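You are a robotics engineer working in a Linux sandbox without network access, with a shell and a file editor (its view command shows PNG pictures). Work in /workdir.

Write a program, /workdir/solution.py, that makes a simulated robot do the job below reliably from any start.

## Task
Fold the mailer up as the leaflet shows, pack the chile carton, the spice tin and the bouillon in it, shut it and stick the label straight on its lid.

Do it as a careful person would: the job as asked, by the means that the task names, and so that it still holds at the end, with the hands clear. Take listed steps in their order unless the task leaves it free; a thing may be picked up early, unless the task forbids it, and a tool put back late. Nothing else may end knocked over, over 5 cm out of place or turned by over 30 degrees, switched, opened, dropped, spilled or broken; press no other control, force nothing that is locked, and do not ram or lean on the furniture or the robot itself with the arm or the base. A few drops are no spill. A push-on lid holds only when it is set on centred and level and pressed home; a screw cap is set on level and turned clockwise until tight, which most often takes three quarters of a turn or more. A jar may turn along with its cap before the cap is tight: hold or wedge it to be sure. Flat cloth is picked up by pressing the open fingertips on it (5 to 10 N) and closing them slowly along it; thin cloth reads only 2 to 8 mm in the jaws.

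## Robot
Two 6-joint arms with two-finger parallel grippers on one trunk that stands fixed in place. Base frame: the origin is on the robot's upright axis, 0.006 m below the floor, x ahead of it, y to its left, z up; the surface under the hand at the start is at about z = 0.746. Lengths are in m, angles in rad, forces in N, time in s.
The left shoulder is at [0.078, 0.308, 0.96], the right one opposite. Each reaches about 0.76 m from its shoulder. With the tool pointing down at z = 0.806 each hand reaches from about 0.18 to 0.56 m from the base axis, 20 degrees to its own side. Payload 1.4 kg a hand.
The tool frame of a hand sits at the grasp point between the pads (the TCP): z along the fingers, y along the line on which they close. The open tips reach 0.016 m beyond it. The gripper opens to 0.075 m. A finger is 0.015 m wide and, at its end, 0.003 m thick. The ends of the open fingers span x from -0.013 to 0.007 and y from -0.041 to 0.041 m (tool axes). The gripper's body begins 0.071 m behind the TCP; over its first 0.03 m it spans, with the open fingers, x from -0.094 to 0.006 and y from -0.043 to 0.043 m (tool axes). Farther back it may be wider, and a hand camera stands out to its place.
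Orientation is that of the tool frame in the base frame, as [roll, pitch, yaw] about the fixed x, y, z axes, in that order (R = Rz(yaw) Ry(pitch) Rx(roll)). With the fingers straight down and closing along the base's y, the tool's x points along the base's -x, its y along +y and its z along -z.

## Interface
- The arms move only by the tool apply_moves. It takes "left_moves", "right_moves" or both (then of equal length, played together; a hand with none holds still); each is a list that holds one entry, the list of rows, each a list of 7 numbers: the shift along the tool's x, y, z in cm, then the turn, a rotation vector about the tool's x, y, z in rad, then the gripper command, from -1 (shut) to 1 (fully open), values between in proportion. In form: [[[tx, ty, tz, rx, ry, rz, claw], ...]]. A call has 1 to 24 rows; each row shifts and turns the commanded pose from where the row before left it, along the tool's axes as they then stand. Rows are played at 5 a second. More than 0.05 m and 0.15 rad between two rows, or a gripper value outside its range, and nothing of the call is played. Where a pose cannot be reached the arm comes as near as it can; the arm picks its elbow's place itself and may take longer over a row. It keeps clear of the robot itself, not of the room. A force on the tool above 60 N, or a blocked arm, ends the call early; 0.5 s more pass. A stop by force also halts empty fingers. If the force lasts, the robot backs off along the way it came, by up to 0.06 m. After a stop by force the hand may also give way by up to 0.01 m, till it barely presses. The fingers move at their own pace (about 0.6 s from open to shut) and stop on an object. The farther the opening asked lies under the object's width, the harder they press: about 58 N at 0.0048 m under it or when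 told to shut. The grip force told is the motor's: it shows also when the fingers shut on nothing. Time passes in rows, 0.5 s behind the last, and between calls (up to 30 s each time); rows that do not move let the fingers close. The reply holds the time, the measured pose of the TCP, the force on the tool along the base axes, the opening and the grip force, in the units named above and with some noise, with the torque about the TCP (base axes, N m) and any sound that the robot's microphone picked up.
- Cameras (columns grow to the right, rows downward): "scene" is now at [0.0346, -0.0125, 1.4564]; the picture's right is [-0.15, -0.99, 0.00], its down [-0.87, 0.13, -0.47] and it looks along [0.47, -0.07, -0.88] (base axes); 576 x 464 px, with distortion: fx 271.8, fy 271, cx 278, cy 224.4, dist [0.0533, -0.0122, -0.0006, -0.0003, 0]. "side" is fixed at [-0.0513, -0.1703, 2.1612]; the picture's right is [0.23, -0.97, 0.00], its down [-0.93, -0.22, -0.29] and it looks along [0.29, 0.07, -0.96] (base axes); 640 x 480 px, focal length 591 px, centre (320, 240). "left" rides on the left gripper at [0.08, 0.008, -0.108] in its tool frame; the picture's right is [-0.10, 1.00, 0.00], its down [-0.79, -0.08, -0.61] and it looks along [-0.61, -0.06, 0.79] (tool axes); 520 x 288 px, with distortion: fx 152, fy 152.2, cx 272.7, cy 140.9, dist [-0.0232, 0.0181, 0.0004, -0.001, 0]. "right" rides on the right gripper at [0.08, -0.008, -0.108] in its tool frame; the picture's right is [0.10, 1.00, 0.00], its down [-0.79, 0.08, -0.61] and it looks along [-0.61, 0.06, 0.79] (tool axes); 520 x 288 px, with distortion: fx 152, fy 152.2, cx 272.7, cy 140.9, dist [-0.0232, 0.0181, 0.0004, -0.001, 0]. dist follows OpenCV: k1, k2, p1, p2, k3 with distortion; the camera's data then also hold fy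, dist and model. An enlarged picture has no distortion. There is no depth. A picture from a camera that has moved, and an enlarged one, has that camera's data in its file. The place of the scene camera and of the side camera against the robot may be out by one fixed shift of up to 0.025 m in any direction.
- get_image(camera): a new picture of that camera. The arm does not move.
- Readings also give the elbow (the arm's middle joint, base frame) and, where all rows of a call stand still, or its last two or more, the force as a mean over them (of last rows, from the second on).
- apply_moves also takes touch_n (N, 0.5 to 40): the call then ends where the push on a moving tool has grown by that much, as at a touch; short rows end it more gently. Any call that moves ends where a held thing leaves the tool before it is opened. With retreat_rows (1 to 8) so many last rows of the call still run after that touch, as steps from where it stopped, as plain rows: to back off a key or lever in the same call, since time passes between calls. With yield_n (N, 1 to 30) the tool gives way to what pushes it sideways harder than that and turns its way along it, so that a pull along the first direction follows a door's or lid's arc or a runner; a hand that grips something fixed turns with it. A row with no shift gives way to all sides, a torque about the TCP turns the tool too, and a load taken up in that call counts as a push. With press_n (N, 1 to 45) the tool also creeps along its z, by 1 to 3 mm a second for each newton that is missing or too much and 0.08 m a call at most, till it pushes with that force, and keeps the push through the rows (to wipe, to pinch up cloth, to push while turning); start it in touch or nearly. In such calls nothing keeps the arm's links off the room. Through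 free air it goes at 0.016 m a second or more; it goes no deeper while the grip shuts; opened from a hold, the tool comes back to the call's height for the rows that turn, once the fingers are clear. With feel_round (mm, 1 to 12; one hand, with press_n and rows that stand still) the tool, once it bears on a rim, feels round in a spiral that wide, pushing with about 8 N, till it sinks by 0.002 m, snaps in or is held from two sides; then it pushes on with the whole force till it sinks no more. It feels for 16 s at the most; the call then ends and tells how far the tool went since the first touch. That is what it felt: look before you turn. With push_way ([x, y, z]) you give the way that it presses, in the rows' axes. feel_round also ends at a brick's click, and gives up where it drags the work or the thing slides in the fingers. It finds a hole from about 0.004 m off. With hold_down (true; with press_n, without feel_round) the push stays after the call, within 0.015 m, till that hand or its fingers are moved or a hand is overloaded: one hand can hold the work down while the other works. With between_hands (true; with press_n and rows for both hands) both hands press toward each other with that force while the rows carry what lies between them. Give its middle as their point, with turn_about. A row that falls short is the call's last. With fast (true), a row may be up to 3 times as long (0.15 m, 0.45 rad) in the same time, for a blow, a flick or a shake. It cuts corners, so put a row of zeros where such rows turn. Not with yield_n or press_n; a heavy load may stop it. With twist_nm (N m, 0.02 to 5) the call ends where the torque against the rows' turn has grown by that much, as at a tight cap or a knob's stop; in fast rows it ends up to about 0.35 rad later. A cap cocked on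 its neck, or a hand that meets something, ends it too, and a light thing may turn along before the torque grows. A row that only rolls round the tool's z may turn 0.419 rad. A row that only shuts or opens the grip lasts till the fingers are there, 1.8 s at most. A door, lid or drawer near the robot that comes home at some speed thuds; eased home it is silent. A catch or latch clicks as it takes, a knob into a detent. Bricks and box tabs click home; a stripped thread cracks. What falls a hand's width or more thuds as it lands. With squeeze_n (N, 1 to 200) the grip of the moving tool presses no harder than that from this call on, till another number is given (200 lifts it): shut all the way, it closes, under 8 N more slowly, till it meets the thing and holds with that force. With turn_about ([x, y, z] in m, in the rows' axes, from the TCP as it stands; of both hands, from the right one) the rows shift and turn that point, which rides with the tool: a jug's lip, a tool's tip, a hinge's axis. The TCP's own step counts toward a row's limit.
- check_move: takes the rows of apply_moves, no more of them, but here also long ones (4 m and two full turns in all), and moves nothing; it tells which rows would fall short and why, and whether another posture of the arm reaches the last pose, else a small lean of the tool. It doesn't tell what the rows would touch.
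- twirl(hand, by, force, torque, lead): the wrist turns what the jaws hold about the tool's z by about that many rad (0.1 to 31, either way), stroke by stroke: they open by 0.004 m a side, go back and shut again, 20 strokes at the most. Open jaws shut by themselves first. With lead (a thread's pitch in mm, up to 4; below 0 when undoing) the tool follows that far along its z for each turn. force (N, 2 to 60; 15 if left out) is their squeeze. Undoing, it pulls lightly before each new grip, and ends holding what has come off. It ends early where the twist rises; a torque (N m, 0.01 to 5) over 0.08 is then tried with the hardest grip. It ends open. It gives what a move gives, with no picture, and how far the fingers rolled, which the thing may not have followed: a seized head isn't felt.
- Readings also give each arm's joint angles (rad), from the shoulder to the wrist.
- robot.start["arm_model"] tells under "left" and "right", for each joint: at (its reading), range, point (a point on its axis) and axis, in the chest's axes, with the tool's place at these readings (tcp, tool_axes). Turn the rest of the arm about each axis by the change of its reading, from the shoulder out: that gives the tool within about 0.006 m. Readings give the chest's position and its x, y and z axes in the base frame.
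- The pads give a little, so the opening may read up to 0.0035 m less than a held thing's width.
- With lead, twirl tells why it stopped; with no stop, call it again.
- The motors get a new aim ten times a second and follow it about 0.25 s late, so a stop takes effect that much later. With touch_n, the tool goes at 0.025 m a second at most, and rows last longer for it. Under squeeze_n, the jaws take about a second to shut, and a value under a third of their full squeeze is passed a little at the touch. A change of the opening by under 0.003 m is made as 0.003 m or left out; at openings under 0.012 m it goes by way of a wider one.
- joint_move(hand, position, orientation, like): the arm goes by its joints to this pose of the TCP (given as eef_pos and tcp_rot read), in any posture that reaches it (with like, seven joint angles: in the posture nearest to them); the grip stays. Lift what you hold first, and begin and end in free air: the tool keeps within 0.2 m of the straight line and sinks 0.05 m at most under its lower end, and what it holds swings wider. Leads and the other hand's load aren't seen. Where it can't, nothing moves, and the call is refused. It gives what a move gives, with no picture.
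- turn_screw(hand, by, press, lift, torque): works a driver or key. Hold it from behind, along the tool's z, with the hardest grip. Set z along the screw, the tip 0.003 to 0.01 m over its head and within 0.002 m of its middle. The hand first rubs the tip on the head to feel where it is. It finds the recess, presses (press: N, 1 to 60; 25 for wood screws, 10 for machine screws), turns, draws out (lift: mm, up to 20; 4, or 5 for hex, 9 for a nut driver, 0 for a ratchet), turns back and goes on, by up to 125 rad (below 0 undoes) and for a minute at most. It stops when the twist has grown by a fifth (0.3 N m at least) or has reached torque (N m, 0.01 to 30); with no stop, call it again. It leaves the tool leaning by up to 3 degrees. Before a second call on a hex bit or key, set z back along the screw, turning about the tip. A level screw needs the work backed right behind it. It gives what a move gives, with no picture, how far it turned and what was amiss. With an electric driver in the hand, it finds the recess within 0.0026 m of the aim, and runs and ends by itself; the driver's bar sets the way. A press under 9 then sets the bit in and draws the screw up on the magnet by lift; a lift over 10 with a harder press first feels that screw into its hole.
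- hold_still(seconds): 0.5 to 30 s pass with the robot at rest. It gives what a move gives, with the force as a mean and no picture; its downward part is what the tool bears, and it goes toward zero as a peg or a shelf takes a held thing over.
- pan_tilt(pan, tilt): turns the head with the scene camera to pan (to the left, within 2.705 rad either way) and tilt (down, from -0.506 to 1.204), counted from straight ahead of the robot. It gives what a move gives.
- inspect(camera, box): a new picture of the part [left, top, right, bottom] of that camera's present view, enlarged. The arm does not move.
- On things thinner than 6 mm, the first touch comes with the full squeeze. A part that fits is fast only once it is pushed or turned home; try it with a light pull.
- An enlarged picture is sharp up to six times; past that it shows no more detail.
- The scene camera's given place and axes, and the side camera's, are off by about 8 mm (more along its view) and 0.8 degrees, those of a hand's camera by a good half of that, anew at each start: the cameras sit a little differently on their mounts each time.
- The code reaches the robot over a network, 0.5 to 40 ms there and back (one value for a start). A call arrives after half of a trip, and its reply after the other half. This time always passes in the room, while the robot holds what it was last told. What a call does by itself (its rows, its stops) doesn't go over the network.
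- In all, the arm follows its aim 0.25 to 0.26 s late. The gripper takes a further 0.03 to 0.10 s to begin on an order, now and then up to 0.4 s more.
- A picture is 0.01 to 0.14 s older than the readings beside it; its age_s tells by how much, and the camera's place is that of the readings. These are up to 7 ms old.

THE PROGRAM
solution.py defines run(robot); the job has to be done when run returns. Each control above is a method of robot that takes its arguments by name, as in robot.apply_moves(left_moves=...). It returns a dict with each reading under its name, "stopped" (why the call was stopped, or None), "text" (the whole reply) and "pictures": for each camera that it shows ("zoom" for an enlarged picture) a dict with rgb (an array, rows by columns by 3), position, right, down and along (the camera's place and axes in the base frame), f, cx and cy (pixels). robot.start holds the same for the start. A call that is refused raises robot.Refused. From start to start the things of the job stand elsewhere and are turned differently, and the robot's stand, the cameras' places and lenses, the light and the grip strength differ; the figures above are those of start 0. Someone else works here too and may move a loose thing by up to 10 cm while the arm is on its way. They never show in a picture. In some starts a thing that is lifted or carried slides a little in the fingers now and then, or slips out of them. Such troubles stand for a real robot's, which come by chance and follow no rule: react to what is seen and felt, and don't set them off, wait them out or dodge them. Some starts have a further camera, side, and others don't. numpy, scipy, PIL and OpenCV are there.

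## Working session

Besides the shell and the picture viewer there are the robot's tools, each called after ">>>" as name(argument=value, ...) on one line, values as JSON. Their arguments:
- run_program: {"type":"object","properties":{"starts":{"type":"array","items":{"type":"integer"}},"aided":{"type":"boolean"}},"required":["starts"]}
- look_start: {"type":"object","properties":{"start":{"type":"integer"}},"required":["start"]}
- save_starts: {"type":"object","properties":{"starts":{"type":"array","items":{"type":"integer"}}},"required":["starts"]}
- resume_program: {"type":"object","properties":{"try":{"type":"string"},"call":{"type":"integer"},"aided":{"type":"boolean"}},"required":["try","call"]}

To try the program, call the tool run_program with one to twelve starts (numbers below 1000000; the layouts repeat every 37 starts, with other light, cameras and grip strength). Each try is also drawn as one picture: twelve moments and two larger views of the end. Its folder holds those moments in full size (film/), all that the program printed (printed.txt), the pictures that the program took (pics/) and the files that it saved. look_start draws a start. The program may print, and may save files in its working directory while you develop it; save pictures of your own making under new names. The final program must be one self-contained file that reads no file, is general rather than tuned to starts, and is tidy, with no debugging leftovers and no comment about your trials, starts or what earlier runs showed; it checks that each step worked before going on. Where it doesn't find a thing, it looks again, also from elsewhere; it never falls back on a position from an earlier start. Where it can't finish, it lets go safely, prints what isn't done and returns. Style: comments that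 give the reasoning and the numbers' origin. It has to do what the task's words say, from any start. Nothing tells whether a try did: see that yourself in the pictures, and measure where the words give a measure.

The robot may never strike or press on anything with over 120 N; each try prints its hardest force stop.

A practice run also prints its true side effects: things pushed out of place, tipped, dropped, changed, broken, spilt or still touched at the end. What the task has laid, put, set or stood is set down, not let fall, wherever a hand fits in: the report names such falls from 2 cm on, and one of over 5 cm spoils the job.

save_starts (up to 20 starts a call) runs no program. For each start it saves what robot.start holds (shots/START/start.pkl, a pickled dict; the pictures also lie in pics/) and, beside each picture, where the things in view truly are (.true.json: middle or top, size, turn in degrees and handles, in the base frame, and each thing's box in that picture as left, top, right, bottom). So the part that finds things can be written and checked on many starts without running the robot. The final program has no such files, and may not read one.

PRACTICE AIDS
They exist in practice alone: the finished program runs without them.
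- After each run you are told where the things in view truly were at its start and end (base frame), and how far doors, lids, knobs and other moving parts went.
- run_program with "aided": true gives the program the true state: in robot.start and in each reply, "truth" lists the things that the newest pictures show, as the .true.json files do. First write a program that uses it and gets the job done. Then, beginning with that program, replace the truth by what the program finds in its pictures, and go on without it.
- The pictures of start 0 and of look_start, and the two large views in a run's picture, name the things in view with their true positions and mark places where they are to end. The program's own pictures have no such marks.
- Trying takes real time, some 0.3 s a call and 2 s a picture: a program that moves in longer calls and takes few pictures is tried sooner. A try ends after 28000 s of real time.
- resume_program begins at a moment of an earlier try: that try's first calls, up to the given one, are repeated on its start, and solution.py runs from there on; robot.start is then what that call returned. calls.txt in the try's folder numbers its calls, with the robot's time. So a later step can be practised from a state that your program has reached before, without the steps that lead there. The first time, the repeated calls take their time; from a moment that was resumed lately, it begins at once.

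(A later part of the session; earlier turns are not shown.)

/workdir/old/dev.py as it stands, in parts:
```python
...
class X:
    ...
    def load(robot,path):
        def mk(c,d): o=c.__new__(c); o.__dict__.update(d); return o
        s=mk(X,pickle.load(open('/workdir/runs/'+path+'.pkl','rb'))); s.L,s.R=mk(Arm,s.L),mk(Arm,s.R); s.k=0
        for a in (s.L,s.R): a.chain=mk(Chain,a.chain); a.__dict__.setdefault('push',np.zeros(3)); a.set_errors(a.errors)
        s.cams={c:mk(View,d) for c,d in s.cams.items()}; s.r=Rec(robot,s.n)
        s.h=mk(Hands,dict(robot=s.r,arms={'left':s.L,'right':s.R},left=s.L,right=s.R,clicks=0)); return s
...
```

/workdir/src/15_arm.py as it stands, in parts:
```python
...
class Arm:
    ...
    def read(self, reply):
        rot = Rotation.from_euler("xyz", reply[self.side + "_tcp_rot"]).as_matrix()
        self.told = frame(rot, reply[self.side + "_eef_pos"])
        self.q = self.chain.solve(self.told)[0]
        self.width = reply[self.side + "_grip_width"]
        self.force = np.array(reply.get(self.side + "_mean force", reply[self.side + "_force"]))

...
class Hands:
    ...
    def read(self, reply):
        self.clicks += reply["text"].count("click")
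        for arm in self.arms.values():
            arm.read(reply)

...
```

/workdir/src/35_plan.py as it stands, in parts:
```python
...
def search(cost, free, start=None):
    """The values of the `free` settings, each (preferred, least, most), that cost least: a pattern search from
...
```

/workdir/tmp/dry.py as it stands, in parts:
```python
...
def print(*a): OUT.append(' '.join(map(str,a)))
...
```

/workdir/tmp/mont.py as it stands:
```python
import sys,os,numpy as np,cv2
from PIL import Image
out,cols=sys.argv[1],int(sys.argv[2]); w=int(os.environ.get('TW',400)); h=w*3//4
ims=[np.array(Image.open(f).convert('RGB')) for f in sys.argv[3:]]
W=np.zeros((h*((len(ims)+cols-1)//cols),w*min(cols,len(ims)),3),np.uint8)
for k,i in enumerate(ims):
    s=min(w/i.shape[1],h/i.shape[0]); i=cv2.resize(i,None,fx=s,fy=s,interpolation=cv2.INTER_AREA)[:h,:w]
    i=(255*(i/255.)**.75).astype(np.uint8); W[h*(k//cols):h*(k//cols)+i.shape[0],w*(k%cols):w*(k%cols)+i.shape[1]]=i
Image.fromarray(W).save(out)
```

```bash
cd /workdir && cat dev.py
```

```text
# ---------------------------------------------------------------- dev helpers
import pickle, os, time, sys, io, traceback
from PIL import Image
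cv2.setNumThreads(1)
np.set_printoptions(precision=4, suppress=True, linewidth=170)
class D:
    job=None; T0=None; M0=None; k=0; out=None; truth={}; seen={}; dry=False; use_truth=False; quiet=False; keep=True; t0=time.process_time()
def say(*a,loud=False):
    t=' '.join(' '.join(str(x) for x in a).split())
    if D.dry or loud: print(t)
    if not D.dry:
        D.out=D.out or open('log.txt','w'); D.out.write(t+'\n'); D.out.flush()
def extra(r): return [l for l in r['text'].split('\n') if l and not l.startswith(('time:','left_','right_','chest ','head pan','stops so far')) and 'joints allow' not in l]
class Rec:
    def __init__(s, robot, n=0):
        s.r = robot; s.start = robot.start; s.Refused = robot.Refused; s.n = n; s.last = robot.start; s.note(s.start)
    def note(s,r):
        if 'time' in r: s.time=r['time']
        for t in r.get('truth',()): D.truth[t['name']]=t|{'n':s.n}
    def __getattr__(s, name):
        def f(**k):
            try: r = getattr(s.r, name)(**k)
            except s.Refused as e: say('!! refused',s.n,name,e); raise
            if name=='check_move': return r
            s.n += 1; s.last = r; s.note(r); e=extra(r)
            if e and name not in ('get_image','inspect','pan_tilt'): say('!!',s.n,where(),*e)
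            return r
        return f
def where():
    f=sys._getframe(1)
    while f and ('job' not in f.f_locals or f.f_code.co_name[0]=='<'): f=f.f_back
    return f.f_code.co_name if f else ''
SHORT={'front wall':'F','back wall':'B','lid':'lid','tuck flap':'tuck'}
for _s in SIDES:
    for _a,_b in (('front ear','fe'),('back ear','be'),('outer wall','o'),('wall top','t'),('inner wall','i'),('lid wing','w')): SHORT[_s+' '+_a]=_s[0].upper()+_b
def read_pose(r,s): return frame(Rotation.from_euler('xyz',r[s+'_tcp_rot']).as_matrix(), r[s+'_eef_pos'])
def ints(v,k=1): return ','.join(str(int(round(x*k))) for x in v)
def changed(k,v):
    if isinstance(v,str) and D.seen.get(k)==v or not isinstance(v,str) and abs(D.seen.get(k,0)-v)<(1 if abs(v)<4 else 2.5): return False
    D.seen[k]=v; return True
def tru():
    t=D.truth; out=[]
    for n in ('mailer',*PACKS,'label','label feeder'):
        if n in t:
            m=t[n]; M=f"{n.split()[-1][:3].upper()}{ints(m['centre'],1000)}/{m['yaw']:.0f}/{m['tilt']}"
            if changed(n,M): out.append(M)
    return ' '.join(out+[f"{b}{t['mailer '+a]['now']:.{int(abs(t['mailer '+a]['now'])<4)}f}" for a,b in SHORT.items() if 'mailer '+a in t and changed(b,t['mailer '+a]['now'])])
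def TM():
    t=D.truth; c=np.array(t['mailer']['centre']); a=[t['mailer']['yaw']*DEG]
    for n,o in (('right outer wall',0),('left outer wall',np.pi),('back wall',-np.pi/2),('front wall',np.pi/2)):
        if t.get('mailer '+n,{}).get('n')==t['mailer']['n']: d=t['mailer '+n]['pivot']-c; a.append(a[0]+wrap(np.arctan2(d[1],d[0])+o-a[0]))
    return frame(turn(EZ,np.mean(a)),c)
def true_pose(n):
    t=D.truth[n]; return D.M0@inverse(D.T0)@(TM() if n=='mailer' else frame(turn(EZ,t['yaw']*DEG),t['centre']))
def show(tag,arms):
    j=D.job; M=j.mailer.pose; f=lambda T:carry(inverse(M),T[:3,3])*1000; r=j.hands.robot
    say(r.n,tag,*[f"{a.side[0]}{ints(f(a.goal))} e{ints(f(a.pose)-f(a.goal))} f{ints(a.force@M[:3,:3])}"+(f" w{a.width*1000:.1f}/{r.last[a.side+'_grip_force']:.0f}" if a.width>.001 and r.last.get(a.side+'_grip_force',0)>1.5 else '') for a in arms],'|',tru())
def save_pic(rgb,name=None):
    im=np.ascontiguousarray(rgb); n=D.job.hands.robot.n; cv2.putText(im,str(n),(5,25),0,.8,(255,255,0),2); D.k+=1; Image.fromarray(im).save(name or f's{D.k:02d}.png')
def snap(arm=None,at=(0,20,30),w=260):
    j=D.job; v=j.eyes.view(arm,None if arm and w==260 else carry(j.mailer.pose,np.array(at)*MM)+w*MM*BALL); save_pic(np.uint8(np.clip(v.rgb*220,0,255)))
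def hook(owner,name):
    def deco(f):
        old=getattr(owner,name) if owner else globals()[name]; g=lambda *a,**k:f(old,*a,**k)
        setattr(owner,name,g) if owner else globals().__setitem__(name,g)
    return deco
@hook(Hands,'move')
def _(old,s,paths,**k):
    st=old(s,paths,**k)
    if not D.dry and (st or not k.get('by_joints')): show(where(),paths)
    elif not D.dry and (t:=tru()): say(s.robot.n,where(),'travel |',t)
    return st
@hook(Mover,'plan')
def _(old,s,m,beside=None):
    t=time.process_time(); c=old(s,m,beside)
    if m.free and c>8 and (D.dry or not D.quiet): say('plan',m.arm.side[0],getattr(m.make,'func',m.make).__qualname__.replace('.<locals>.make',''),' '.join(f'{k}={v:.2g}' if abs(v)<1 else f'{k}={v:.0f}' for k,v in m.settings.items()),'|',*[f'{SHORT.get(k,k)}:{v:.0f}' for k,v in s.strains(m.arm,m.steps(),m.touch,beside).items() if v>1],f'({time.process_time()-t:.0f}s)')
    return c
@hook(Mover,'easiest')
def _(old,s,ms):
    D.quiet=True; c,m=old(s,ms); D.quiet=False
    if not D.dry and c>5: say('easiest',m.arm.side[0],getattr(m.make,'func',m.make).__qualname__.split('.')[0],ints(m.settings.values()),*[f'{SHORT.get(k,k)}:{v:.0f}' for k,v in s.strains(m.arm,m.steps(),m.touch).items() if v>1])
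    return c,m
@hook(None,'choose_work_place')
def _(old,*a): T=old(*a); t=ints(place_of(T)*(100,100,1/DEG)); changed('place',t) and say('place',t); return T
_print=print
def print(*a,**k):
    if not D.dry and str(a[0]).strip() and sys._getframe(1).f_code.co_name!='say': say('>>',*a)
    _print(*a,**k)
@hook(Mover,'clear_way')
def _(old,s,arm,pose,o):
    w=old(s,arm,pose,o); S=s.way_strains(arm,[arm.aim,*w,arm.roughly(pose)[0]],o)
    if S.max()>max(S[0],S[-1])+5 or S.max()>30: say('travel strain',where(),arm.side[0],ints([S[0],S.max(),S[-1]]))
    return w
D.lags={}
@hook(Mover,'travel')
def _(old,s,arm,*a,**k):
    old(s,arm,*a,**k)
    if k.get('rest',0)>=2 and not D.dry: D.lags.setdefault(arm.side,[]).append((arm.chain.solve(arm.command)[0]-arm.q,arm.way,arm.q,arm.weight_torques(arm.q))); pickle.dump(D.lags,open('lags.pkl','wb'))
@hook(Job,'recheck')
def _(old,s,name,camera=None,*a,**k):
    ok=old(s,name,camera,*a,**k); e=''
    if ok and name in D.truth and D.M0 is not None: T=s.room.things[name].pose; G=inverse(true_pose(name))@T; e=f'err {ints(G[:3,3],1000)}/{wrap(place_of(G)[2]/DEG,180):.0f}'
    if not D.dry: say(s.hands.robot.n,'recheck',name,camera and camera.side,ok,f'{D.match:.2f}',e)
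    return ok
@hook(None,'likeness')
def _(old,*a): D.match=old(*a); return D.match
@hook(None,'seek_leaflet')
def _(old,*a): r=old(*a); say('leaflet',f'{r[0]:.2f}',ints(r[1].pose[:3,3],1000)); return r
@hook(None,'fit_errors')
def _(old,shots,*a):
    M=old(shots,*a); say('calibrated on',len(shots),'shots')
    if 'mailer' in D.truth: D.M0,D.T0=M,TM(); say('gauge',ints(place_of(inverse(D.T0)@M)*(1000,1000,1/DEG)),round((M-D.T0)[2,3]*1000))
    return M
@hook(None,'fit_mailer')
def _(old,views,mailer,creases,unsure):
    t=time.process_time(); match,seen=old(views,mailer,creases,unsure); n=D.job.hands.robot.n; e=[]; true=None
    if D.M0 is not None and D.job.room.slack==0 and D.truth['mailer']['n']>n-len(views):
        true=Mailer(true_pose('mailer'),{k:D.truth['mailer '+k]['now'] for k in SHORT if 'mailer '+k in D.truth}); g=place_of(inverse(true.pose)@seen.pose)*(1000,1000,1/DEG)
        if np.abs(g*(1,1,3)).max()>1.5: e.append(f'{g[0]:.1f},{g[1]:.1f}/{g[2]:.1f}')
        tot=lambda m,k:m.angles[k]+m.angles[k.replace('inner wall','wall top')]*('inner' in k)
        e+=[f'{SHORT[k]}{tot(true,k):.0f}{tot(seen,k)-tot(true,k):+.0f}' for k in creases if abs(tot(seen,k)-tot(true,k))>(2 if 'wall' in k else 4)]
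    if e or match<.93: say(n,'look',f'{match:.2f}',*e)
    if true is None: say(n,'seen',f'{match:.2f}',ints(place_of(seen.pose)*(1000,1000,1/DEG)),*[f'{SHORT[k]}{seen.angles[k]:.0f}' for k in creases if changed('s'+k,seen.angles[k])])
    if D.keep:
        d=[dict(view.__dict__,rgb=cv2.imencode('.png',np.uint8(np.round(view.rgb*(view.white+1))))[1],open=cv2.imencode('.png',np.uint8(view.open*255))[1]) for view in views]
        pickle.dump((d,mailer.__dict__,creases,unsure,true and true.__dict__),open(f'look{n:03d}.pkl','wb'))
    if D.use_truth and true:
        for k in SIDES: true.angles[k+' wall top']=true.angles[k+' inner wall']=(true.angles[k+' wall top']+true.angles[k+' inner wall'])/2
        return 1,true
    return match,seen
class _P(pickle.Pickler):
    def persistent_id(s,o):
        if isinstance(o,Rec): return 'robot'
        if isinstance(o,type) and globals().get(o.__name__) is o and o is not Rotation: return o.__name__
def checkpoint(name):
    j=D.job; r=j.hands.robot
    for v in j.eyes.whole.values(): v.rgb=v.open=None
    if not D.dry: _P(open(name+'.pkl','wb')).dump((j,r.n,D.M0,D.T0,D.truth))
    say(f'== {name} call {r.n} t{r.time:.0f} cpu{time.process_time()-D.t0:.0f}')
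def begin(robot,path=None):
    r=Rec(robot)
    if not path: D.job=Job(r); return D.job
    u=pickle.Unpickler(open('/workdir/runs/'+path+'.pkl','rb')); u.persistent_load=lambda k:r if k=='robot' else globals()[k]
    D.job,r.n,D.M0,D.T0,t=u.load(); D.truth=t|D.truth; D.job.__dict__.setdefault('seen_angles',dict(D.job.mailer.angles)); D.job.__dict__.setdefault('hiding',[grid_mm((-85,85),(-50,55),(0,22))]*('packing' in path or 'lid_flaps' in path)); return D.job
def phases(job,*fs):
    try:
        for f in fs: f(job); checkpoint(f.__name__)
    except Exception: say('FAIL',repr(sys.exc_info()[1]),*[f'{f.name}:{f.lineno}' for f in traceback.extract_tb(sys.exc_info()[2]) if f.name[0] not in '_<'][-5:])
    try: snap()
    except Exception: pass
    print(' '*3000)
def sync(j):
    j.mailer.pose=true_pose('mailer'); j.mailer.angles|={k:D.truth['mailer '+k]['now'] for k in SHORT if 'mailer '+k in D.truth}; j.seen_angles=dict(j.mailer.angles)
def jump(robot,path,n):
    j=begin(robot,path); j.hands.robot.n=n; j.hands.robot.note(robot.start); j.hands.read(robot.start)
    for a in (j.left,j.right): a.claw=claw_for(a.width); j.hands.restate(a)
    for c in (None,j.left,j.right): j.eyes.view(c)
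    sync(j)
    for k in PACKS: j.room.things[k]=Block(true_pose(k),PACKS[k])
    if j.work_place is None: j.work_place=j.mailer.pose
    return j
def A(k): return D.truth['mailer '+k]['now']
```

```bash
cd /workdir && for s in 1 13; do echo "## 072 $s"; grep -B22 "roll_and_lock r8[0-9],.*,6[0-9] " runs/072_start$s/log.txt | sed 's/ \(CAR\|TIN\|BOU\)[-0-9,\/]*//g' | head -22 | grep "Rt\|Ri\|Ro" | cut -c1-150; done; for r in 072 079; do for d in runs/${r}_*; do echo "$d $(grep -c 'roll_and_lock r100.*,90 ' $d/log.txt) $(grep -c 'roll_and_lock l-100.*,90 ' $d/log.txt) $(grep -A1 'heard: click' $d/log.txt | grep -o 'squeeze [lr].* w[0-9./]*' | sed 's/squeeze \(.\).* w[0-9.]*\//\1/' | tr '\n' ' ') | $(grep 'roll_and_lock [lr]-\?89' $d/log.txt | grep -o '[RL]t[0-9]* [RL]i[0-9]*' | head -3| tr '\n' ' ')"; done; done
```

```text
## 072 1
306 go r218,-3,12 e-2,-2,-1 f4,1,-2 | Ro2.6
307 go r218,-3,2 e-2,-1,2 f7,0,6 w34.6/3 | Ro0.3
310 play r157,-3,152 e-4,0,3 f0,0,-2 | Ro49
326 look 0.99 Lfe91+7 Ro49-3 Ri3+3
332 look 0.98 -0.0,2.0/-0.2 Lfe91+7 Ro49-3 Ri3+3
## 072 13
352 play r160,-3,151 e0,3,9 f0,0,-1 | Ro92
353 attempt travel | MAI409,9,751/-86/0 Ro48
368 look 0.99 Ri3+2
374 look 0.98 Ri3+2
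runs/072_start1 1 1 l12  | Rt98 Ri55 Lt98 Li56 
runs/072_start11 1 1 r33 l33  | Rt98 Ri54 Lt99 Li56 
runs/072_start13 2 2 r51 l51  | Rt98 Ri52 Lt98 Li53 
runs/072_start2 0 0  | 
runs/072_start3 1 0 r59  | Rt99 Ri54 
runs/072_start4 2 2 r31 l59  | Rt99 Ri54 Lt99 Li51 
runs/072_start5 2 2 r52 l52  | Rt98 Ri54 Lt98 Li53 
runs/072_start7 0 0  | 
runs/072_start8 0 0  | 
runs/072_start9 1 1 r23 l17  | Rt98 Ri56 Lt98 Li56 
runs/079_start0 7 0  | Rt41 Ri112 Rt41 Ri112 
runs/079_start1 8 0  | Rt69 Ri82 Rt53 Ri102 Rt49 Ri105 
runs/079_start11 8 0  | Rt73 Ri83 Rt57 Ri99 Rt55 Ri98 
runs/079_start2 0 0  | 
runs/079_start3 7 0  | Rt69 Ri87 Rt55 Ri100 Rt54 Ri101 
runs/079_start5 1 2 r11 l52  | Rt72 Ri82 Lt98 Li54 
runs/079_start6 8 0  | Rt43 Ri109 Rt42 Ri112 Rt41 Ri111 
runs/079_start7 1 2 r12 l55  | Rt71 Ri84 Lt99 Li53 
runs/079_start8 1 1 r24 l24  | Rt99 Ri49 Lt98 Li57 
runs/079_start9 3 1 l17  | Rt70 Ri83 Rt54 Ri100 Lt98 Li56 
```

```bash
cd /workdir && cat src/15_arm.py
```

```text
# Every hand pose below is that of the middle of the fingers' end, in the tool's axes.
TIP = frame(pos=(1 * MM, 0, 16 * MM))

# A moving joint trails its command by about this much (rad), which is its friction over its stiffness.
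FRICTION_LAG = np.array([4, 21, 12, 11, 13, 11]) * MM
STIFFNESS = np.array([80, 80, 80, 10, 10, 10])       # N m a rad, from the force readings when pressing on the table

# Expected size of each error of an arm: a shift and a turn of each of its six links (a joint's zero is the
# turn about its axis), joint zeros, play, sag per N m of gravity, and the shift and turn of the camera's mount.
ERROR_SIZES = np.concatenate([np.tile([0.0015] * 3 + [0.008] * 3, 6), [0.015, 0.015, 0.02, 0.04, 0.04, 0.04],
                              [0.003] * 6, [1e-6, 0.0015, 0.0015, 0.008, 0.008, 1e-6], [0.004] * 3 + [0.008] * 3])
MOUNT_ERROR = slice(54, 60)
NO_LOAD = np.zeros((0, 3))


class Arm:
    """What is known of one arm: its errors, its last reading and the command it holds."""

    def __init__(self, side, start):
        self.side = side
        self.sign = 1 if side == "right" else -1        # its side along the mailer's x
        self.chain = Chain(start["arm_model"][side], np.array(start["chest position"]))
        self.set_errors(np.zeros(len(ERROR_SIZES)))
        self.lag = FRICTION_LAG.copy()
        self.way = np.zeros(6)      # which way each joint was last driven, -1 to 1
        self.trim = np.zeros(6)     # what the readings asked to be added to the command
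        self.push = np.zeros(3)     # the force (N) that the fingertips are to exert
        self.claw = 1.0
        self.holding = False
        self.load = NO_LOAD         # points on what it carries, in the hand's frame
        self.mount = None           # its camera's told pose in the hand's frame
        self.read(start)
        self.adopt()

    def read(self, reply):
        rot = Rotation.from_euler("xyz", reply[self.side + "_tcp_rot"]).as_matrix()
        self.told = frame(rot, reply[self.side + "_eef_pos"])
        self.q = self.chain.solve(self.told)[0]
        self.width = reply[self.side + "_grip_width"]
        self.force = np.array(reply.get(self.side + "_mean force", reply[self.side + "_force"]))

    def adopt(self):
        """Take the measured pose as the commanded one, as the robot does after a stop."""
        self.command, self.aim, self.goal = self.told, self.q, self.pose
        self.way, self.trim, self.push = np.zeros(6), np.zeros(6), np.zeros(3)

    def set_errors(self, errors):
        self.errors = errors
        self.offsets = errors[36:42] + np.sum(errors[:36].reshape(6, 6)[:, 3:] * self.chain.axes, axis=1)
        self.bends = [frame(pos=point) @ small_pose(v) @ frame(pos=-point)
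                      for point, v in zip(self.chain.points, errors[:36].reshape(6, 6))]

    def weight_torques(self, q):
        """Gravity's torque at each joint, from rough link masses (kg); the calibration scales it."""
        tool, points, axes = self.chain.links(q)
        places = np.array([points[0], (points[1] + points[2]) / 2, (points[2] + points[3]) / 2, points[4],
                           carry(tool, self.chain.wrist), carry(tool, [-0.04, 0, -0.08])])
        masses = np.triu(np.tile([0, 1.4, 1.0, 0.45, 0.35, 0.7], (6, 1)))
        levers = masses @ places - masses.sum(1)[:, None] * points
        return 9.81 * (axes[:, 1] * levers[:, 0] - axes[:, 0] * levers[:, 1])

    def true_pose(self, q, way=0, torques=None):
        """Where the fingertips truly are at these joint readings."""
        zeros, play, sag = self.errors[36:54].reshape(3, 6)
        angles = q + zeros + play * way + sag * (self.weight_torques(q) if torques is None else torques)
        pose = np.eye(4)
        for bend, point, axis, angle in zip(self.bends, self.chain.points, self.chain.axes, angles - self.chain.zero):
            rot = turn(axis, angle)
            pose = pose @ bend @ frame(rot, point - rot @ point)
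        return pose @ self.chain.tool @ TIP

    @property
    def pose(self):
        return self.true_pose(self.q, self.way)

    def angles_for(self, pose, way=0):
        """The joint readings at which the fingertips are truly at this pose, and their margin to the limits."""
        nominal = pose @ inverse(TIP)
        for _ in range(3):
            q = self.chain.solve(nominal)[0]
            nominal = pose @ inverse(self.true_pose(q, way)) @ self.chain.pose(q)
        return self.chain.solve(nominal)

    def roughly(self, pose):
        """As angles_for, but quicker and to a degree or so: for planning."""
        q, margin = self.chain.solve(pose @ inverse(TIP))
        return q - self.offsets, margin

    def lead_for(self, q, push):
        """How far each joint's command has to lead for the fingertips to exert a force."""
        tool, points, axes = self.chain.links(q)
        return np.cross(axes, (tool @ TIP)[:3, 3] - points) @ push / STIFFNESS

    def row_to(self, q):
        """The row that brings the joints to q: each is led by its friction lag the way it is going."""
        self.way = np.clip(self.way + (q - self.aim) / 0.002, -1, 1)
        self.aim = q
        lead = self.lag * self.way + self.trim + self.lead_for(q, self.push)
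        pose = self.chain.pose(np.clip(q + lead, *(self.chain.limits + (0.02, -0.02)).T))
        step, self.command = inverse(self.command) @ pose, pose
        spin = Rotation.from_matrix(step[:3, :3]).as_rotvec()
        return [*map(float, 100 * step[:3, 3]), *map(float, spin), float(self.claw)]


def halves(row):
    """Two rows that together make this one."""
    shift, spin = np.array(row[:3]) / 2, np.array(row[3:6]) / 2
    later = Rotation.from_rotvec(-spin).apply(shift)
    return [[*map(float, part), *map(float, spin), row[6]] for part in (shift, later)]


def pointing(along, edge):
    """Tool axes with the fingers pointing along one direction and their straight edge (camera side) toward another."""
    z = unit(along)
    x = unit(edge - z * (z @ edge))
    return np.column_stack([x, np.cross(z, x), z])


def leaning(arm, out, back=0, spin=0):
    """Tool axes (in the mailer's) of a hand that leans to its own side and back toward the robot, in degrees.
    Its camera is on the robot's side; a spin of 90 brings that to the hand's own side."""
    return (turn(EY, arm.sign * out * DEG) @ turn(EX, back * DEG) @ turn(EZ, arm.sign * spin * DEG)
            @ pointing(-EZ, -EY))


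def claw_for(opening):
    return float(np.clip(opening / 0.0375 - 1, -1, 1))


class Step:
    """A pose for the fingertips, the force (N) and the opening (m) they are to have there, and the fewest rows to it."""

    def __init__(self, pose, push=None, opening=None, rows=1, folds=None):
        self.pose, self.push, self.opening, self.rows, self.folds = pose, push, opening, rows, folds

    def held(self, seconds):
        return [self, Step(self.pose, self.push, rows=round(5 * seconds), folds=self.folds)]


class Hands:
    """Moves both arms along paths of true fingertip poses."""

    def __init__(self, robot):
        self.robot = robot
        self.arms = {side: Arm(side, robot.start) for side in SIDES}
        self.left, self.right = self.arms["left"], self.arms["right"]
        self.clicks = 0

    def read(self, reply):
        self.clicks += reply["text"].count("click")
        for arm in self.arms.values():
            arm.read(reply)

    def play(self, rows, **options):
        try:
            reply = self.robot.apply_moves(**{arm.side + "_moves": [r] for arm, r in rows.items()}, **options)
        except self.robot.Refused as refusal:
            reply = self.robot.hold_still(seconds=0.5) | {"stopped": str(refusal)}
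        self.read(reply)
        short = [arm for arm in rows if arm.side + " hand out of reach" in reply["text"]]
        for arm in self.arms.values() if reply["stopped"] else short:
            self.restate(arm)
        return reply["stopped"] or ("out of reach" if short else None)

    def restate(self, arm):
        """After a stop or a row that fell short the robot's commanded pose is unknown: give it outright."""
        angles = Rotation.from_matrix(arm.told[:3, :3]).as_euler("xyz")
        arm.adopt()
        try:
            self.read(self.robot.joint_move(hand=arm.side, position=arm.told[:3, 3].tolist(), orientation=angles.tolist()))
        except self.robot.Refused:
            pass

    def move(self, paths, pace=0.025, by_joints=False, rest=2, **options):
        """Take each arm through its steps (equally many for each), at up to `pace` m a row; tell why it stopped."""
        paths = {arm: [s if isinstance(s, Step) else Step(s) for s in (path if isinstance(path, list) else [path])]
                 for arm, path in paths.items()}
        rows = {arm: [] for arm in paths}
        for steps in zip(*paths.values()):
            legs = [(arm, step, arm.angles_for(step.pose, arm.way)[0]) for arm, step in zip(paths, steps)]
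            count = 1
            for arm, step, angles in legs:
                # A row may turn 0.15 rad; 0.1 leaves room for the friction leads changing sides.
                gap = inverse(arm.goal) @ step.pose
                spin = max(np.linalg.norm(rotvec(gap[:3, :3])), *np.abs(angles - arm.aim))
                count = max(count, step.rows, np.linalg.norm(gap[:3, 3]) / pace, spin / 0.1)
            count = int(np.ceil(count))
            for arm, step, angles in legs:
                aim, push, claw = arm.aim, arm.push, arm.claw
                if np.allclose(step.pose, arm.goal):
                    angles = aim
                for t in np.arange(1, count + 1) / count:
                    if step.push is not None:
                        arm.push = push + t * (step.push - push)
                    if step.opening is not None:
                        arm.claw = claw + t * (claw_for(step.opening) - claw)
                    if by_joints or angles is aim:
                        rows[arm].append(arm.row_to(aim + t * (angles - aim)))
                    else:
                        rows[arm].append(arm.row_to(arm.angles_for(blend(arm.goal, step.pose, t), arm.way)[0]))
                arm.goal = step.pose
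        for arm in rows:
            rows[arm] += [[0.0] * 6 + [float(arm.claw)]] * rest
        holds = {arm: Step(arm.goal, arm.push, rows=3) for arm in self.arms.values() if arm not in rows and arm.push.any()}
        stopped = self.play_all(rows, **options)
        if stopped and holds:       # a stop also lets off the hand that stood still
            self.move(holds)
        return stopped

    def play_all(self, rows, **options):
        """Play any number of rows, halving those that are too long for one."""
        steps, todo = [], list(zip(*rows.values()))
        while todo:
            step = todo.pop(0)
            if all(np.linalg.norm(row[:3]) < 4.9 and np.linalg.norm(row[3:6]) < 0.148 for row in step):
                steps.append(step)
            else:
                todo[:0] = zip(*map(halves, step))
        for first in range(0, len(steps), 24):
            stopped = self.play(dict(zip(rows, map(list, zip(*steps[first:first + 24])))), **options)
            if stopped:
                return stopped
        return None

    def settle(self, *arms, within=0.8 * MM, tries=3):
        """In free air: correct the command by the readings until the fingertips are where they should be."""
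        for _ in range(tries):
            off = [arm for arm in arms if np.linalg.norm(arm.pose[:3, 3] - arm.goal[:3, 3]) > within]
            if not off:
                return
            for arm in off:
                error = arm.aim - arm.q
                moves = np.abs(error) > 0.0012
                onward = moves & (error * arm.way > 0)
                arm.trim = np.clip(np.where(onward, arm.trim + error, np.where(moves, 0, arm.trim)), -0.03, 0.03)
                arm.way = np.where(moves & ~onward, np.sign(error), arm.way)
            self.play_all({arm: [arm.row_to(arm.aim), arm.row_to(arm.aim)] for arm in off})
```

```bash
cd /workdir && for s in 6 8; do echo "## 079 $s"; grep -B12 -A1 "roll_and_lock r8[0-9],.*,[36][0-9] " runs/079_start$s/log.txt | sed 's/ \(CAR\|TIN\|BOU\)[-0-9,\/]*//g' | head -14 | grep -v recheck | cut -c1-150; done;  grep -B9 -A1 "roll_and_lock l-8[0-9],.*,6[0-9] " runs/079_start7/log.txt | sed 's/ \(CAR\|TIN\|BOU\)[-0-9,\/]*//g' | head -11 | cut -c1-150
```

```text
## 079 6
plan l by_front_wall x=65 lean=38 | Lfe:5 tuck:4 (3s)
302 by_front_wall l-65,-73,35 e-2,-3,-3 f0,0,1 |
303 by_front_wall l-65,-73,35 e-2,-2,-3 f0,0,1 w2.5/32 | MAI412,59,736/-88/0 F79 lid0.9
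304 by_front_wall l-67,-68,33 e-2,0,-2 f-1,-2,17 w2.5/31 | F91
308 play l-72,-68,49 e-3,0,-1 f1,2,-2 w2.5/31 r249,-3,22 e1,1,-1 f0,-1,1 | MAI412,64,753/-88/7 F86 Lo4
309 play r221,-3,22 e1,0,-3 f1,3,-1 |
310 play l-67,-68,33 e-10,-5,-2 f-8,-3,21 w2.5/32 r206,-3,54 e0,-2,1 f2,2,-1 | MAI407,70,736/-88/0 F92 Lo0.8 Ro21 Rt8 Ri8
312 play r171,-3,139 e1,5,6 f0,0,-1 | MAI407,69,736/-88/0 Rbe91 Ro47 Rt1.4 Ri1.4
315 look 0.99 -0.9,1.7/0.1
318 play r74,152,250 e2,3,1 f1,-6,-2 | B85 lid3.3 tuck1.5
321 look 0.98 -0.7,1.6/-0.1 Rbe91-4 Ro47-8
322 attempt travel | Rbe86 Ro40
323 roll_and_lock r86,-7,66 e0,0,-1 f1,-2,3 | Rbe90 Ro90 Rt65 Ri18
324 roll_and_lock r89,-7,13 e-2,2,4 f2,-2,4 | Ri86
## 079 8
325 by_front_wall l-63,-74,35 e1,-5,-4 f0,0,2 |
326 by_front_wall l-63,-74,35 e2,0,-3 f0,0,1 w2.3/36 | MAI415,153,747/-92/0
327 by_front_wall l-62,-67,33 e-1,-1,-2 f-2,-2,17 w2.3/35 | F91
331 play l-67,-67,49 e-1,-1,-4 f1,-2,1 w2.3/36 r249,-21,22 e1,1,0 f1,0,1 | MAI414,155,763/-92/6 F88 Lo3.6
332 play r221,-21,22 e3,1,0 f2,-2,1 | MAI414,156,763/-92/6 Rt1.0
333 play l-62,-67,33 e-6,-6,-2 f-5,0,15 w2.3/35 r206,-21,54 e-1,-1,3 f0,3,-1 | MAI409,159,747/-91/0 F91 Lo0.8 Ro24 Rt9 Ri8
335 play r171,-21,139 e-2,4,7 f-1,0,-1 | Ro48 Rt1.3 Ri1.4
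338 look 0.99 -0.1,1.8/0.0
341 play r74,156,249 e0,0,4 f2,-5,-1 | MAI410,159,747/-91/0 B84 tuck1.4
344 look 0.99 Ri3+3
346 roll_and_lock r86,-7,66 e-3,1,1 f3,-2,3 | Ro90 Rt70 Ri13
347 roll_and_lock r89,-7,13 e-3,3,8 f2,-2,4 | Rt99 Ri49
365 by_front_wall r38,-67,36 e2,0,-5 f0,0,1 w2.3/33 |
366 by_front_wall r40,-67,31 e2,-2,-2 f-2,0,20 w2.3/34 |
368 look 0.98 -0.7,1.8/-0.1
370 play r45,-67,51 e4,-2,-5 f-2,2,-2 w2.3/34 l-249,-4,22 e-2,-3,-1 f0,0,1 | MAI407,-21,751/-89/6
371 play l-221,-4,22 e0,-3,-3 f-1,3,-1 |
372 play r40,-67,31 e12,-7,-1 f7,-3,19 w2.5/34 l-206,-4,54 e0,-6,0 f-4,1,-1 | MAI405,-29,733/-90/0 Lo16 Lt11 Li10
374 play l-171,-4,139 e-1,2,2 f0,0,-1 | Lo90 Lt1.4 Li1.4
377 look 0.98 -0.9,1.7/0.3 Lo90-44
378 attempt travel | Lo47
379 roll_and_lock l-86,-9,66 e2,-2,-3 f-1,-1,3 | Lo90 Lt72 Li14
380 roll_and_lock l-89,-9,13 e2,1,3 f-1,-2,3 | MAI405,-28,733/-90/0 Lt99 Li53
```

```bash
cd /workdir && cat > tmp/b1.py <<'E'
import glob,pickle,re,sys
for d in sorted(glob.glob('runs/072_*')+glob.glob('runs/079_*')):
    L=open(d+'/log.txt').read()
    m=re.search(r'(\d+) roll_and_lock r8\d,.*',L)
    if not m: continue
    n=int(m[1]); out=[]
    for f in sorted(glob.glob(d+'/look*.pkl')):
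        k=int(f[-7:-4])
        if n-45<k<n:
            _,mm,cr,un,t=pickle.load(open(f,'rb'))
            if t: out.append(f"{k}:B{t['angles']['back wall']:.1f}/F{t['angles']['front wall']:.0f}")
    print(d[5:],*out[-4:],re.search(r'roll_and_lock r89.*\|(.*)',L)[1][-12:],re.findall(r'play r\d+,1[45]\d,2\d\d (e\S+)',L))
E
python3 tmp/b1.py
```

```text
072_start1 300:B76.0/F76 316:B76.0/F76 326:B75.5/F90 332:B86.6/F90 /0 Rt98 Ri55 ['e-2,-2,1']
072_start11 278:B71.2/F78 294:B71.2/F78 304:B71.2/F89 310:B83.5/F89 90 Rt98 Ri54 ['e-1,0,-1']
072_start13 343:B72.3/F80 358:B72.3/F80 368:B72.3/F90 374:B87.4/F90  Rt98 Ri52 ['e1,0,2']
072_start3 311:B74.1/F85 326:B74.1/F84 336:B74.1/F89 342:B84.9/F89 /0 Rt99 Ri54 ['e-1,-3,4']
072_start4 307:B74.5/F78 322:B74.5/F78 332:B74.5/F89 338:B86.7/F90 /0 Rt99 Ri54 ['e-3,-3,4']
072_start5 281:B72.1/F79 297:B72.1/F79 307:B72.1/F90 313:B83.9/F90 90 Rt98 Ri54 []
072_start9 283:B74.6/F78 299:B74.6/F78 309:B74.5/F90 315:B85.4/F90 /0 Rt98 Ri56 ['e-1,1,-2']
079_start0 312:B71.7/F81 329:B71.7/F91 338:B72.0/F92 344:B85.7/F92  Ri89 ['e-1,2,0']
079_start1 272:B72.7/F79 282:B72.6/F91 291:B72.9/F92 297:B84.4/F92  Rt69 Ri82 ['e-4,-2,5']
079_start11 251:B71.4/F78 261:B71.4/F89 270:B71.7/F92 276:B82.1/F91 89 Rt73 Ri83 ['e2,0,-2']
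079_start3 327:B75.2/F84 338:B75.1/F90 347:B75.3/F92 353:B84.8/F92  Rt69 Ri87 ['e0,-1,0']
079_start5 364:B71.6/F83 374:B72.5/F89 383:B72.8/F92 389:B87.7/F92  Rt72 Ri82 []
079_start6 296:B73.4/F80 306:B73.4/F91 315:B73.7/F92 321:B85.1/F92  Ri86 ['e2,3,1']
079_start7 314:B76.1/F80 325:B76.1/F90 334:B76.3/F92 340:B87.9/F92 /0 Rt71 Ri84 ['e0,-1,0']
079_start8 317:B73.3/F80 329:B73.3/F91 338:B73.4/F91 344:B84.4/F91  Rt99 Ri49 ['e0,0,4']
079_start9 271:B75.0/F79 281:B74.9/F90 290:B75.1/F92 296:B85.6/F92  Rt70 Ri83 ['e-1,1,0']
```

```bash
cd /workdir; W=130 ./lq 2 105 400 | grep -v recheck | grep -v " go " | head -60
```

```text
== getting_ready call 105 t137 cpu8
place 40,12,-88
118 picked_up l-264,181,5 e-1,-1,1 f0,0,1 |
119 picked_up l-264,181,5 e-1,-1,1 f0,-1,1 w51.1/10 |
120 picked_up l-264,181,30 e-3,-2,2 f0,0,-2 w51.1/10 |
122 set_aside l-472,182,4 e-3,-2,4 f0,0,1 w51.1/10 |
123 set_aside l-472,182,89 e-4,-1,2 f1,0,-1 |
132 slide_blank l-151,86,11 e-2,-3,1 f0,0,1 r132,86,11 e2,-5,-3 f1,-1,1 |
136 slide_blank l-150,86,2 e0,0,1 f-1,0,6 r131,86,2 e3,-1,1 f0,0,8 |
137 slide_blank l-146,86,11 e4,3,0 f-3,1,-2 r127,86,11 e0,-4,-3 f3,1,-2 | MAI295,37,735/-85/0 Lbe6 Rbe3.8
138 slide_blank l-185,198,11 e5,2,1 f-3,-3,1 r87,175,11 e-4,-1,2 f4,-6,1 | MAI392,93,735/-89/0 Rbe8
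139 slide_blank l-197,199,44 e4,2,-2 f-1,-1,0 r99,174,44 e2,0,-3 f-1,1,0 | MAI389,92,735/-89/0 Lbe0.5 Rbe0.1
140 insist l-158,86,74 e3,1,0 f1,-1,-1 |
142 insist r139,86,74 e0,3,0 f0,-3,0 |
153 hold r-15,25,3 e-5,0,2 f0,-4,2 |
154 hold r-15,25,3 e1,-8,-13 f2,-1,29 |
162 play l-38,-110,6 e-4,2,2 f1,-4,2 w39.2/2 |
163 play l-38,-108,16 e-3,1,0 f-1,-5,-4 w39.2/2 | F8
164 play l-38,-100,30 e-5,-2,-1 f-1,-6,-5 w39.6/3 | MAI390,92,735/-89/0 F20
165 play l-38,-100,30 e-5,-2,-1 f0,-6,-5 w39.6/3 |
170 play l-38,-75,48 e-4,-3,-1 f0,0,1 | MAI404,93,735/-91/0 F76
173 insist r-15,25,33 e-1,-1,-1 f0,2,0 | MAI395,90,735/-91/0
185 hold r-14,25,3 e-2,-1,3 f1,-3,1 |
186 hold r-14,25,3 e4,-9,-13 f3,-1,29 |
194 play l-26,-76,50 e2,4,1 f0,1,2 | F57
196 attempt travel | F66
197 insist r-14,25,33 e-2,-2,-1 f-1,3,-1 | MAI395,91,735/-91/0
209 hold r-15,25,3 e-1,-5,1 f2,-4,2 |
210 hold r-15,25,3 e4,-13,-14 f2,0,28 |
213 attempt travel | MAI395,92,735/-91/0
218 play l-29,-76,50 e2,4,3 f0,1,1 | F57
220 attempt travel | F66
221 insist r-14,25,33 e-4,-4,0 f0,1,-1 | MAI396,92,735/-91/0
233 hold r-19,25,3 e0,-3,1 f3,-3,2 | MAI397,95,735/-91/0
234 hold r-19,25,3 e6,-10,-14 f4,0,30 |
242 play l-30,-76,50 e3,5,2 f0,1,1 | F57
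244 attempt travel | F66
245 insist r-15,24,33 e-4,-2,3 f0,1,-1 | MAI397,96,735/-91/0
257 hold r-17,25,3 e-3,-5,2 f2,-4,2 | MAI398,98,735/-91/0
258 hold r-17,25,3 e2,-13,-13 f2,-1,29 |
266 play l-30,-76,50 e2,3,2 f1,2,0 | F55
268 attempt travel | F66
269 insist r-14,25,33 e-3,-6,1 f-1,2,-1 |
281 hold r-17,25,3 e0,-4,1 f2,-3,1 | MAI398,99,735/-91/0
282 hold r-17,25,3 e5,-12,-13 f3,1,28 |
290 play l-26,-76,50 e2,4,3 f0,1,1 | F57
292 attempt travel | F66
293 insist r-15,25,33 e-1,-9,-1 f0,1,-1 | MAI397,100,735/-91/0
FAIL Trouble('could not fold the front wall') phases:2695 front_wall:2250 fold_in_turn:1940 insist:1399
```

```bash
cd /workdir && cat src/45_move.py
```

```text
# ------------------------------------------------------------ planned moves

NO_PUSH = np.zeros(3)


def is_firm(push):
    return push is not None and np.linalg.norm(push) > 5


class Manoeuvre:
    """Steps for one arm that depend on some settings, each (preferred, least, most), which planning may vary."""

    def __init__(self, arm, make, touch={}, **free):
        self.arm, self.make, self.touch, self.free = arm, make, touch, free
        self.settings, self.performed = None, False

    def steps(self):
        return self.make(**self.settings)


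class Mover:
    """Plans and plays moves that keep clear of the room and of the other arm."""

    def __init__(self, hands, room):
        self.hands, self.room, self.mailer = hands, room, room.mailer
        self.left, self.right = hands.left, hands.right
        self.steadying = None       # the arm that last held the mailer for the other

    def other(self, arm):
        return self.left if arm is self.right else self.right

    def balls_of(self, arm, steps=None):
        """The balls that cover an arm along some steps, or else as it stands: in its true and in its commanded postures."""
        states = [(arm.roughly(step.pose)[0], step.push) for step in steps or ()] or [(arm.aim, arm.push)]
        real, commanded = [q for q, _ in states], [q + arm.lead_for(q, push) for q, push in states if is_firm(push)]
        return [np.reshape([arm_balls(arm, q) for q in postures], (-1, len(BALL_RADII), 3)) for postures in (real, commanded)]

    def strains(self, arm, steps, touch={}, beside=None):
        """The worst strains along some steps. `beside` are steps that the other arm takes meanwhile or later."""
        other, opening, worst = self.other(arm), (arm.claw + 1) * 0.0375, {}
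        others = self.balls_of(other, beside)
        swept = [flap for step in beside or () if step.folds for flap in raised_flaps(self.mailer, step.folds)]
        for step in steps:
            opening = opening if step.opening is None else step.opening
            q, margin = arm.roughly(step.pose)
            flaps = raised_flaps(self.mailer, step.folds) + (swept if step is steps[-1] else [])
            strains = self.room.strains(arm, step.pose, q, opening, flaps, others, touch)
            if is_firm(step.push):
                # The robot checks its commanded posture, which under a firm push is well off the true one.
                strains |= self.room.body_strains(arm_balls(arm, q + arm.lead_for(q, step.push)), others, real=False)
            for name, strain in (strains | {"reach": 150 * max(0.12 - margin, 0)}).items():
                worst[name] = max(worst.get(name, 0), strain)
        return worst

    def plan(self, manoeuvre, beside=None):
        """Choose a manoeuvre's settings; gives the strain that is left."""
        def cost(settings):
            return sum(self.strains(manoeuvre.arm, manoeuvre.make(**settings), manoeuvre.touch, beside).values())

        manoeuvre.settings = search(cost, manoeuvre.free, manoeuvre.settings)
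        return cost(manoeuvre.settings)

    def easiest(self, manoeuvres):
        strains = {manoeuvre: self.plan(manoeuvre) for manoeuvre in manoeuvres}
        best = min(strains, key=lambda manoeuvre: strains[manoeuvre] + reluctance(manoeuvre.free, manoeuvre.settings))
        return strains[best], best

    def steps_for(self, manoeuvre, beside=None):
        self.plan(manoeuvre, beside)
        return manoeuvre.steps()

    def rest_pose(self, arm):
        return frame(pointing(-EZ, -EX), (0.3, -arm.sign * 0.36, self.room.table + 0.2))

    def way_strains(self, arm, postures, opening):
        """The strains all along a way through some postures."""
        flaps, others = raised_flaps(self.mailer), self.balls_of(self.other(arm))
        passed = [q for a, b in zip(postures, postures[1:]) for q in np.linspace(a, b, int(np.abs(b - a).max() / 0.06) + 2)]
        poses = [arm.chain.pose(q + arm.offsets) @ TIP for q in passed]
        lowest = min(poses[0][2, 3], poses[-1][2, 3], self.room.table + 0.04) - 5 * MM
        return np.array([max(lowest - pose[2, 3], 0) / MM + sum(self.room.strains(arm, pose, q, opening, flaps, others, load=arm.load).values())
                         for pose, q in zip(poses, passed)])

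    def clear_way(self, arm, pose, opening):
        """The postures to pass on the way to a pose. Plain ways are tried first, then ways over random places near
        both ends, and then the best one is varied, till no part of it is tighter than its ends."""
        def allowed(q):
            return np.clip(q, *(arm.chain.limits + (0.12, -0.12)).T)

        def aside(at, back=0.09, shift=(0, 0, 0)):
            return allowed(arm.roughly(shifted(at @ frame(pos=-back * EZ), shift))[0])

        def anywhere(at):
            return aside(at, random.uniform(0, 0.12), random.uniform((-0.08, -0.1, 0), (0.03, 0.1, 0.12)))

        def ways():
            over = [aside(end, 0, (max(here[2, 3], pose[2, 3]) + 0.025 - end[2, 3]) * EZ) for end in (here, pose)]
            yield from ([], over, [aside(pose)], [aside(here)], [aside(here), aside(pose)], [aside(here), home, aside(pose)])
            yield from ([anywhere(here), *[home][:count % 2], anywhere(pose)] for count in range(20))
            yield from ([allowed(q + random.normal(0, 0.15, 6) * (random.random() < 0.6)) for q in best or [home]] for _ in range(80))

        here, home, random = arm.goal, arm.roughly(self.rest_pose(arm))[0], np.random.default_rng(0)
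        least, best = np.inf, None
        for way in (way for way in ways() if all(arm.chain.solve(arm.chain.pose(q))[1] > 0.05 for q in way)):
            strains = self.way_strains(arm, [arm.aim, *way, arm.roughly(pose)[0]], opening)
            if np.all(strains < 2 + np.maximum(np.minimum.accumulate(strains), np.minimum.accumulate(strains[::-1])[::-1])):
                return way
            if strains @ strains + 5 * len(strains) < least:
                least, best = strains @ strains + 5 * len(strains), way
        return best

    def travel(self, arm, pose, opening=None, rest=0):
        """Go through free air to a pose."""
        way = self.clear_way(arm, pose, max(arm.width, (arm.claw + 1) * 0.0375, opening or 0))
        self.move(arm, [Step(via, opening=opening) for via in (*map(arm.true_pose, way), pose)], pace=0.04, by_joints=True, rest=rest)

    def reach(self, arm, step):
        self.travel(arm, step.pose, step.opening, rest=1)
        if np.linalg.norm(arm.pose[:3, 3] - arm.goal[:3, 3]) > 0.015:
            raise Trouble(f"something is in the {arm.side} hand's way")

    def parked(self, arm):
        return np.allclose(arm.goal, self.rest_pose(arm), atol=0.03)

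    def park(self, *arms):
        for arm in arms:
            if not self.parked(arm):
                self.travel(arm, self.rest_pose(arm), rest=2)

    def let_go(self, arm):
        opened = [Step(arm.goal, opening=arm.width + 0.028, rows=4)] * arm.holding
        lifted = Step(shifted(arm.goal, (0.085 if arm.holding else 0.03) * EZ), rows=2)
        self.hands.move({arm: [Step(arm.goal, NO_PUSH, rows=3), *opened, lifted]}, rest=0)
        arm.holding = False

    def withdraw(self, *arms):
        """Let go and park; a hand that holds the mailer down goes last. An arm that is stopped tries again after the other."""
        for arm in 3 * sorted(arms, key=lambda arm: arm is self.steadying):
            if not self.parked(arm):
                self.let_go(arm)
                with suppress(Trouble):
                    self.park(arm)
        if not all(map(self.parked, arms)):
            raise Trouble("the arms cannot get clear")

    def move_both(self, paths, **options):
        if min(arm.roughly(step.pose)[1] for arm, steps in paths.items() for step in steps) < -0.08:
            raise Trouble("that is out of reach")
        stopped = self.hands.move(paths, **options)
        if stopped:
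            self.room.caution += 5 * MM * ("meet" in stopped or "reach" in stopped)
            raise Trouble(stopped)

    def move(self, arm, steps, **options):
        self.move_both({arm: steps}, **options)

    def push_along(self, arm, steps, axes=None):
        """Take steps against a spring of uncertain force. Where the hand is off, along its push or along some other axes,
        its push is changed from then on, by the 0.2 N a mm with which the arms give way."""
        more = np.zeros(1 if axes is None else len(axes))
        for step in steps:
            ways = np.array([unit(step.push)] if axes is None else axes)
            for _ in range(3):
                self.move(arm, [Step(step.pose, step.push + more @ ways, step.opening, step.rows)])
                short = ways @ (step.pose - arm.pose)[:3, 3] / MM
                if short.min() < -5 - 1.5 * np.linalg.norm(step.push):      # nothing takes up the push
                    raise Trouble(f"the {arm.side} fingers have slipped off")
                if np.abs(short).max() < 2.5:
                    break
                more += 0.2 * np.clip(short, -6, 6)
            self.mailer.angles |= step.folds

    def perform(self, manoeuvre):
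        first, *steps = self.steps_for(manoeuvre)
        self.reach(manoeuvre.arm, first)
        self.move(manoeuvre.arm, steps, rest=0)
        manoeuvre.performed = True
        self.park(manoeuvre.arm)

    def grip(self, arm, force):
        arm.claw, arm.holding = -1.0, True
        self.move(arm, [Step(arm.goal, rows=5)], squeeze_n=force)

    def wait(self, seconds):
        self.hands.robot.hold_still(seconds=seconds)
```

```bash
cd /workdir && ls runs/079_start2 runs/079_start2/film | tr '\n' ' '; sed -n 187,196p runs/079_start2/calls.txt | cut -c1-150; W=150 ./lg 2 186 196; cat src/48_slide.py | sed -n 1,40p
```

```text
runs/079_start2: calls.txt film film.png getting_ready.pkl lags.pkl log.txt look009.pkl look088.pkl look094.pkl look125.pkl look131.pkl look145.pkl look155.pkl look177.pkl look188.pkl look201.pkl look212.pkl look225.pkl look236.pkl look249.pkl look260.pkl look273.pkl look284.pkl look297.pkl pics printed.txt s01.png solution.py  runs/079_start2/film: 00_0s.png 01_7s.png 02_46s.png 03_75s.png 04_119s.png 05_137s.png 06_159s.png 07_206s.png 08_292s.png 09_370s.png 10_489s.png 11_527s.png 187 276.8 s inspect
188 276.8 s inspect
189 281.3 s apply_moves
190 286.7 s apply_moves
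191 292.1 s apply_moves
192 297.4 s apply_moves
193 302.8 s apply_moves
194 305.3 s apply_moves
195 310.7 s apply_moves
196 312.5 s apply_moves
186 hold r-14,25,3 e4,-9,-13 f3,-1,29 |
194 play l-26,-76,50 e2,4,1 f0,1,2 | F57
196 attempt travel | F66
# ------------------------------------------- bringing the blank within reach

class Edge:
    """A place on a free edge of the flat blank. `inward` is square to the edge, `camera` runs along it.
    The hand is open by `fork` mm and leans outward by `ramp` degrees, so that only its outer finger touches."""

    def __init__(self, mailer, at, inward, camera, fork=34, ramp=12):
        self.mailer, self.at, self.inward, self.camera = mailer, np.append(at, 0), unit(inward), unit(camera)
        self.fork, self.ramp = fork, ramp
        self.pad = -np.sign(np.cross(-EZ, self.camera) @ self.inward) * fork / 2      # the outer finger's tool y

    def step(self, inset, rise, push=(0, 0), ramp=None, lean=0, rows=3, folds=None):
        """The outer finger's tip so far in from the edge and so high, pushing inward and upward."""
        axes = (turn(np.cross(-EZ, self.inward), (ramp or self.ramp) * DEG) @ turn(np.cross(EZ, self.camera), lean * DEG)
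                @ pointing(-EZ, self.camera))
        pose = self.mailer.hand(self.at + inset * self.inward + rise * EZ, axes, (0, self.pad, 0))
        return Step(pose, self.mailer.way(push[0] * self.inward + push[1] * EZ), self.fork * MM, rows, folds)


# Places on the outline (mm) that face each other: across the blank, and along it.
ACROSS = [(234.7, -12), (234.7, 12), (162.5, -86), (162.5, 86), (146, 205)]
OPPOSITES = [((-a[0], a[1]), b) for a in ACROSS for b in ACROSS if abs(a[1] - b[1]) < 100] + [
    ((side * a, low), (side * b, high)) for side in (-1, 1)
    for a, low, b, high in ((50, -129.4, 50, 316.9), (130, -125.3, 130, 125.3), (85, -129.4, 130, 125.3), (205, -61.9, 205, 61.9))]
BLANK_MIDDLE = frame(pos=(0, 0.065, 0))


def slide_path(start, end, bulge):
    """Poses for the blank, 25 mm or 6 degrees apart: it turns about its middle, which goes along a bow."""
    a, b = place_of(start @ BLANK_MIDDLE), place_of(end @ BLANK_MIDDLE)
    change = np.append((b - a)[:2], wrap(b[2] - a[2]))
    count = int(max((np.linalg.norm(change[:2]) + np.linalg.norm(bulge)) / 0.025, abs(change[2]) / 0.1)) + 2
    return [on_table(*(a + t * change + 4 * t * (1 - t) * np.append(bulge, 0)), start[2, 3]) @ inverse(BLANK_MIDDLE)
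            for t in np.linspace(0, 1, count)]


def slide_grip(job, path, ignored=()):
    """The way to take the blank that can follow a path farthest: for each arm, an Edge at each pose that it gets to; or None."""
    def follow(arm, at, opposite, camera, fork, ramp):
        inward, edges = np.append(np.subtract(opposite, at), 0), []
```

```bash
cd /workdir && python3 tmp/mont.py tmp/m.png 3 runs/079_start2/film/08_292s.png runs/079_start2/film/09_370s.png runs/079_start2/film/10_489s.png; python3 - <<'E'
import pickle
for n in (155,177,188,201):
    _,mm,cr,un,t=pickle.load(open(f'/workdir/runs/079_start2/look{n}.pkl','rb'))
    print(n,{k:round(v) for k,v in mm['angles'].items() if abs(v)>2},t and {k:round(v,1) for k,v in t['angles'].items() if abs(v)>2})
E
```

```text
155 {} {}
177 {'front wall': 83, 'left front ear': -5, 'right front ear': -5} {'front wall': 76.4}
188 {'front wall': 76} {'front wall': 76.4}
201 {'front wall': 83, 'left front ear': -5, 'right front ear': -5} {'front wall': 66.0}
```

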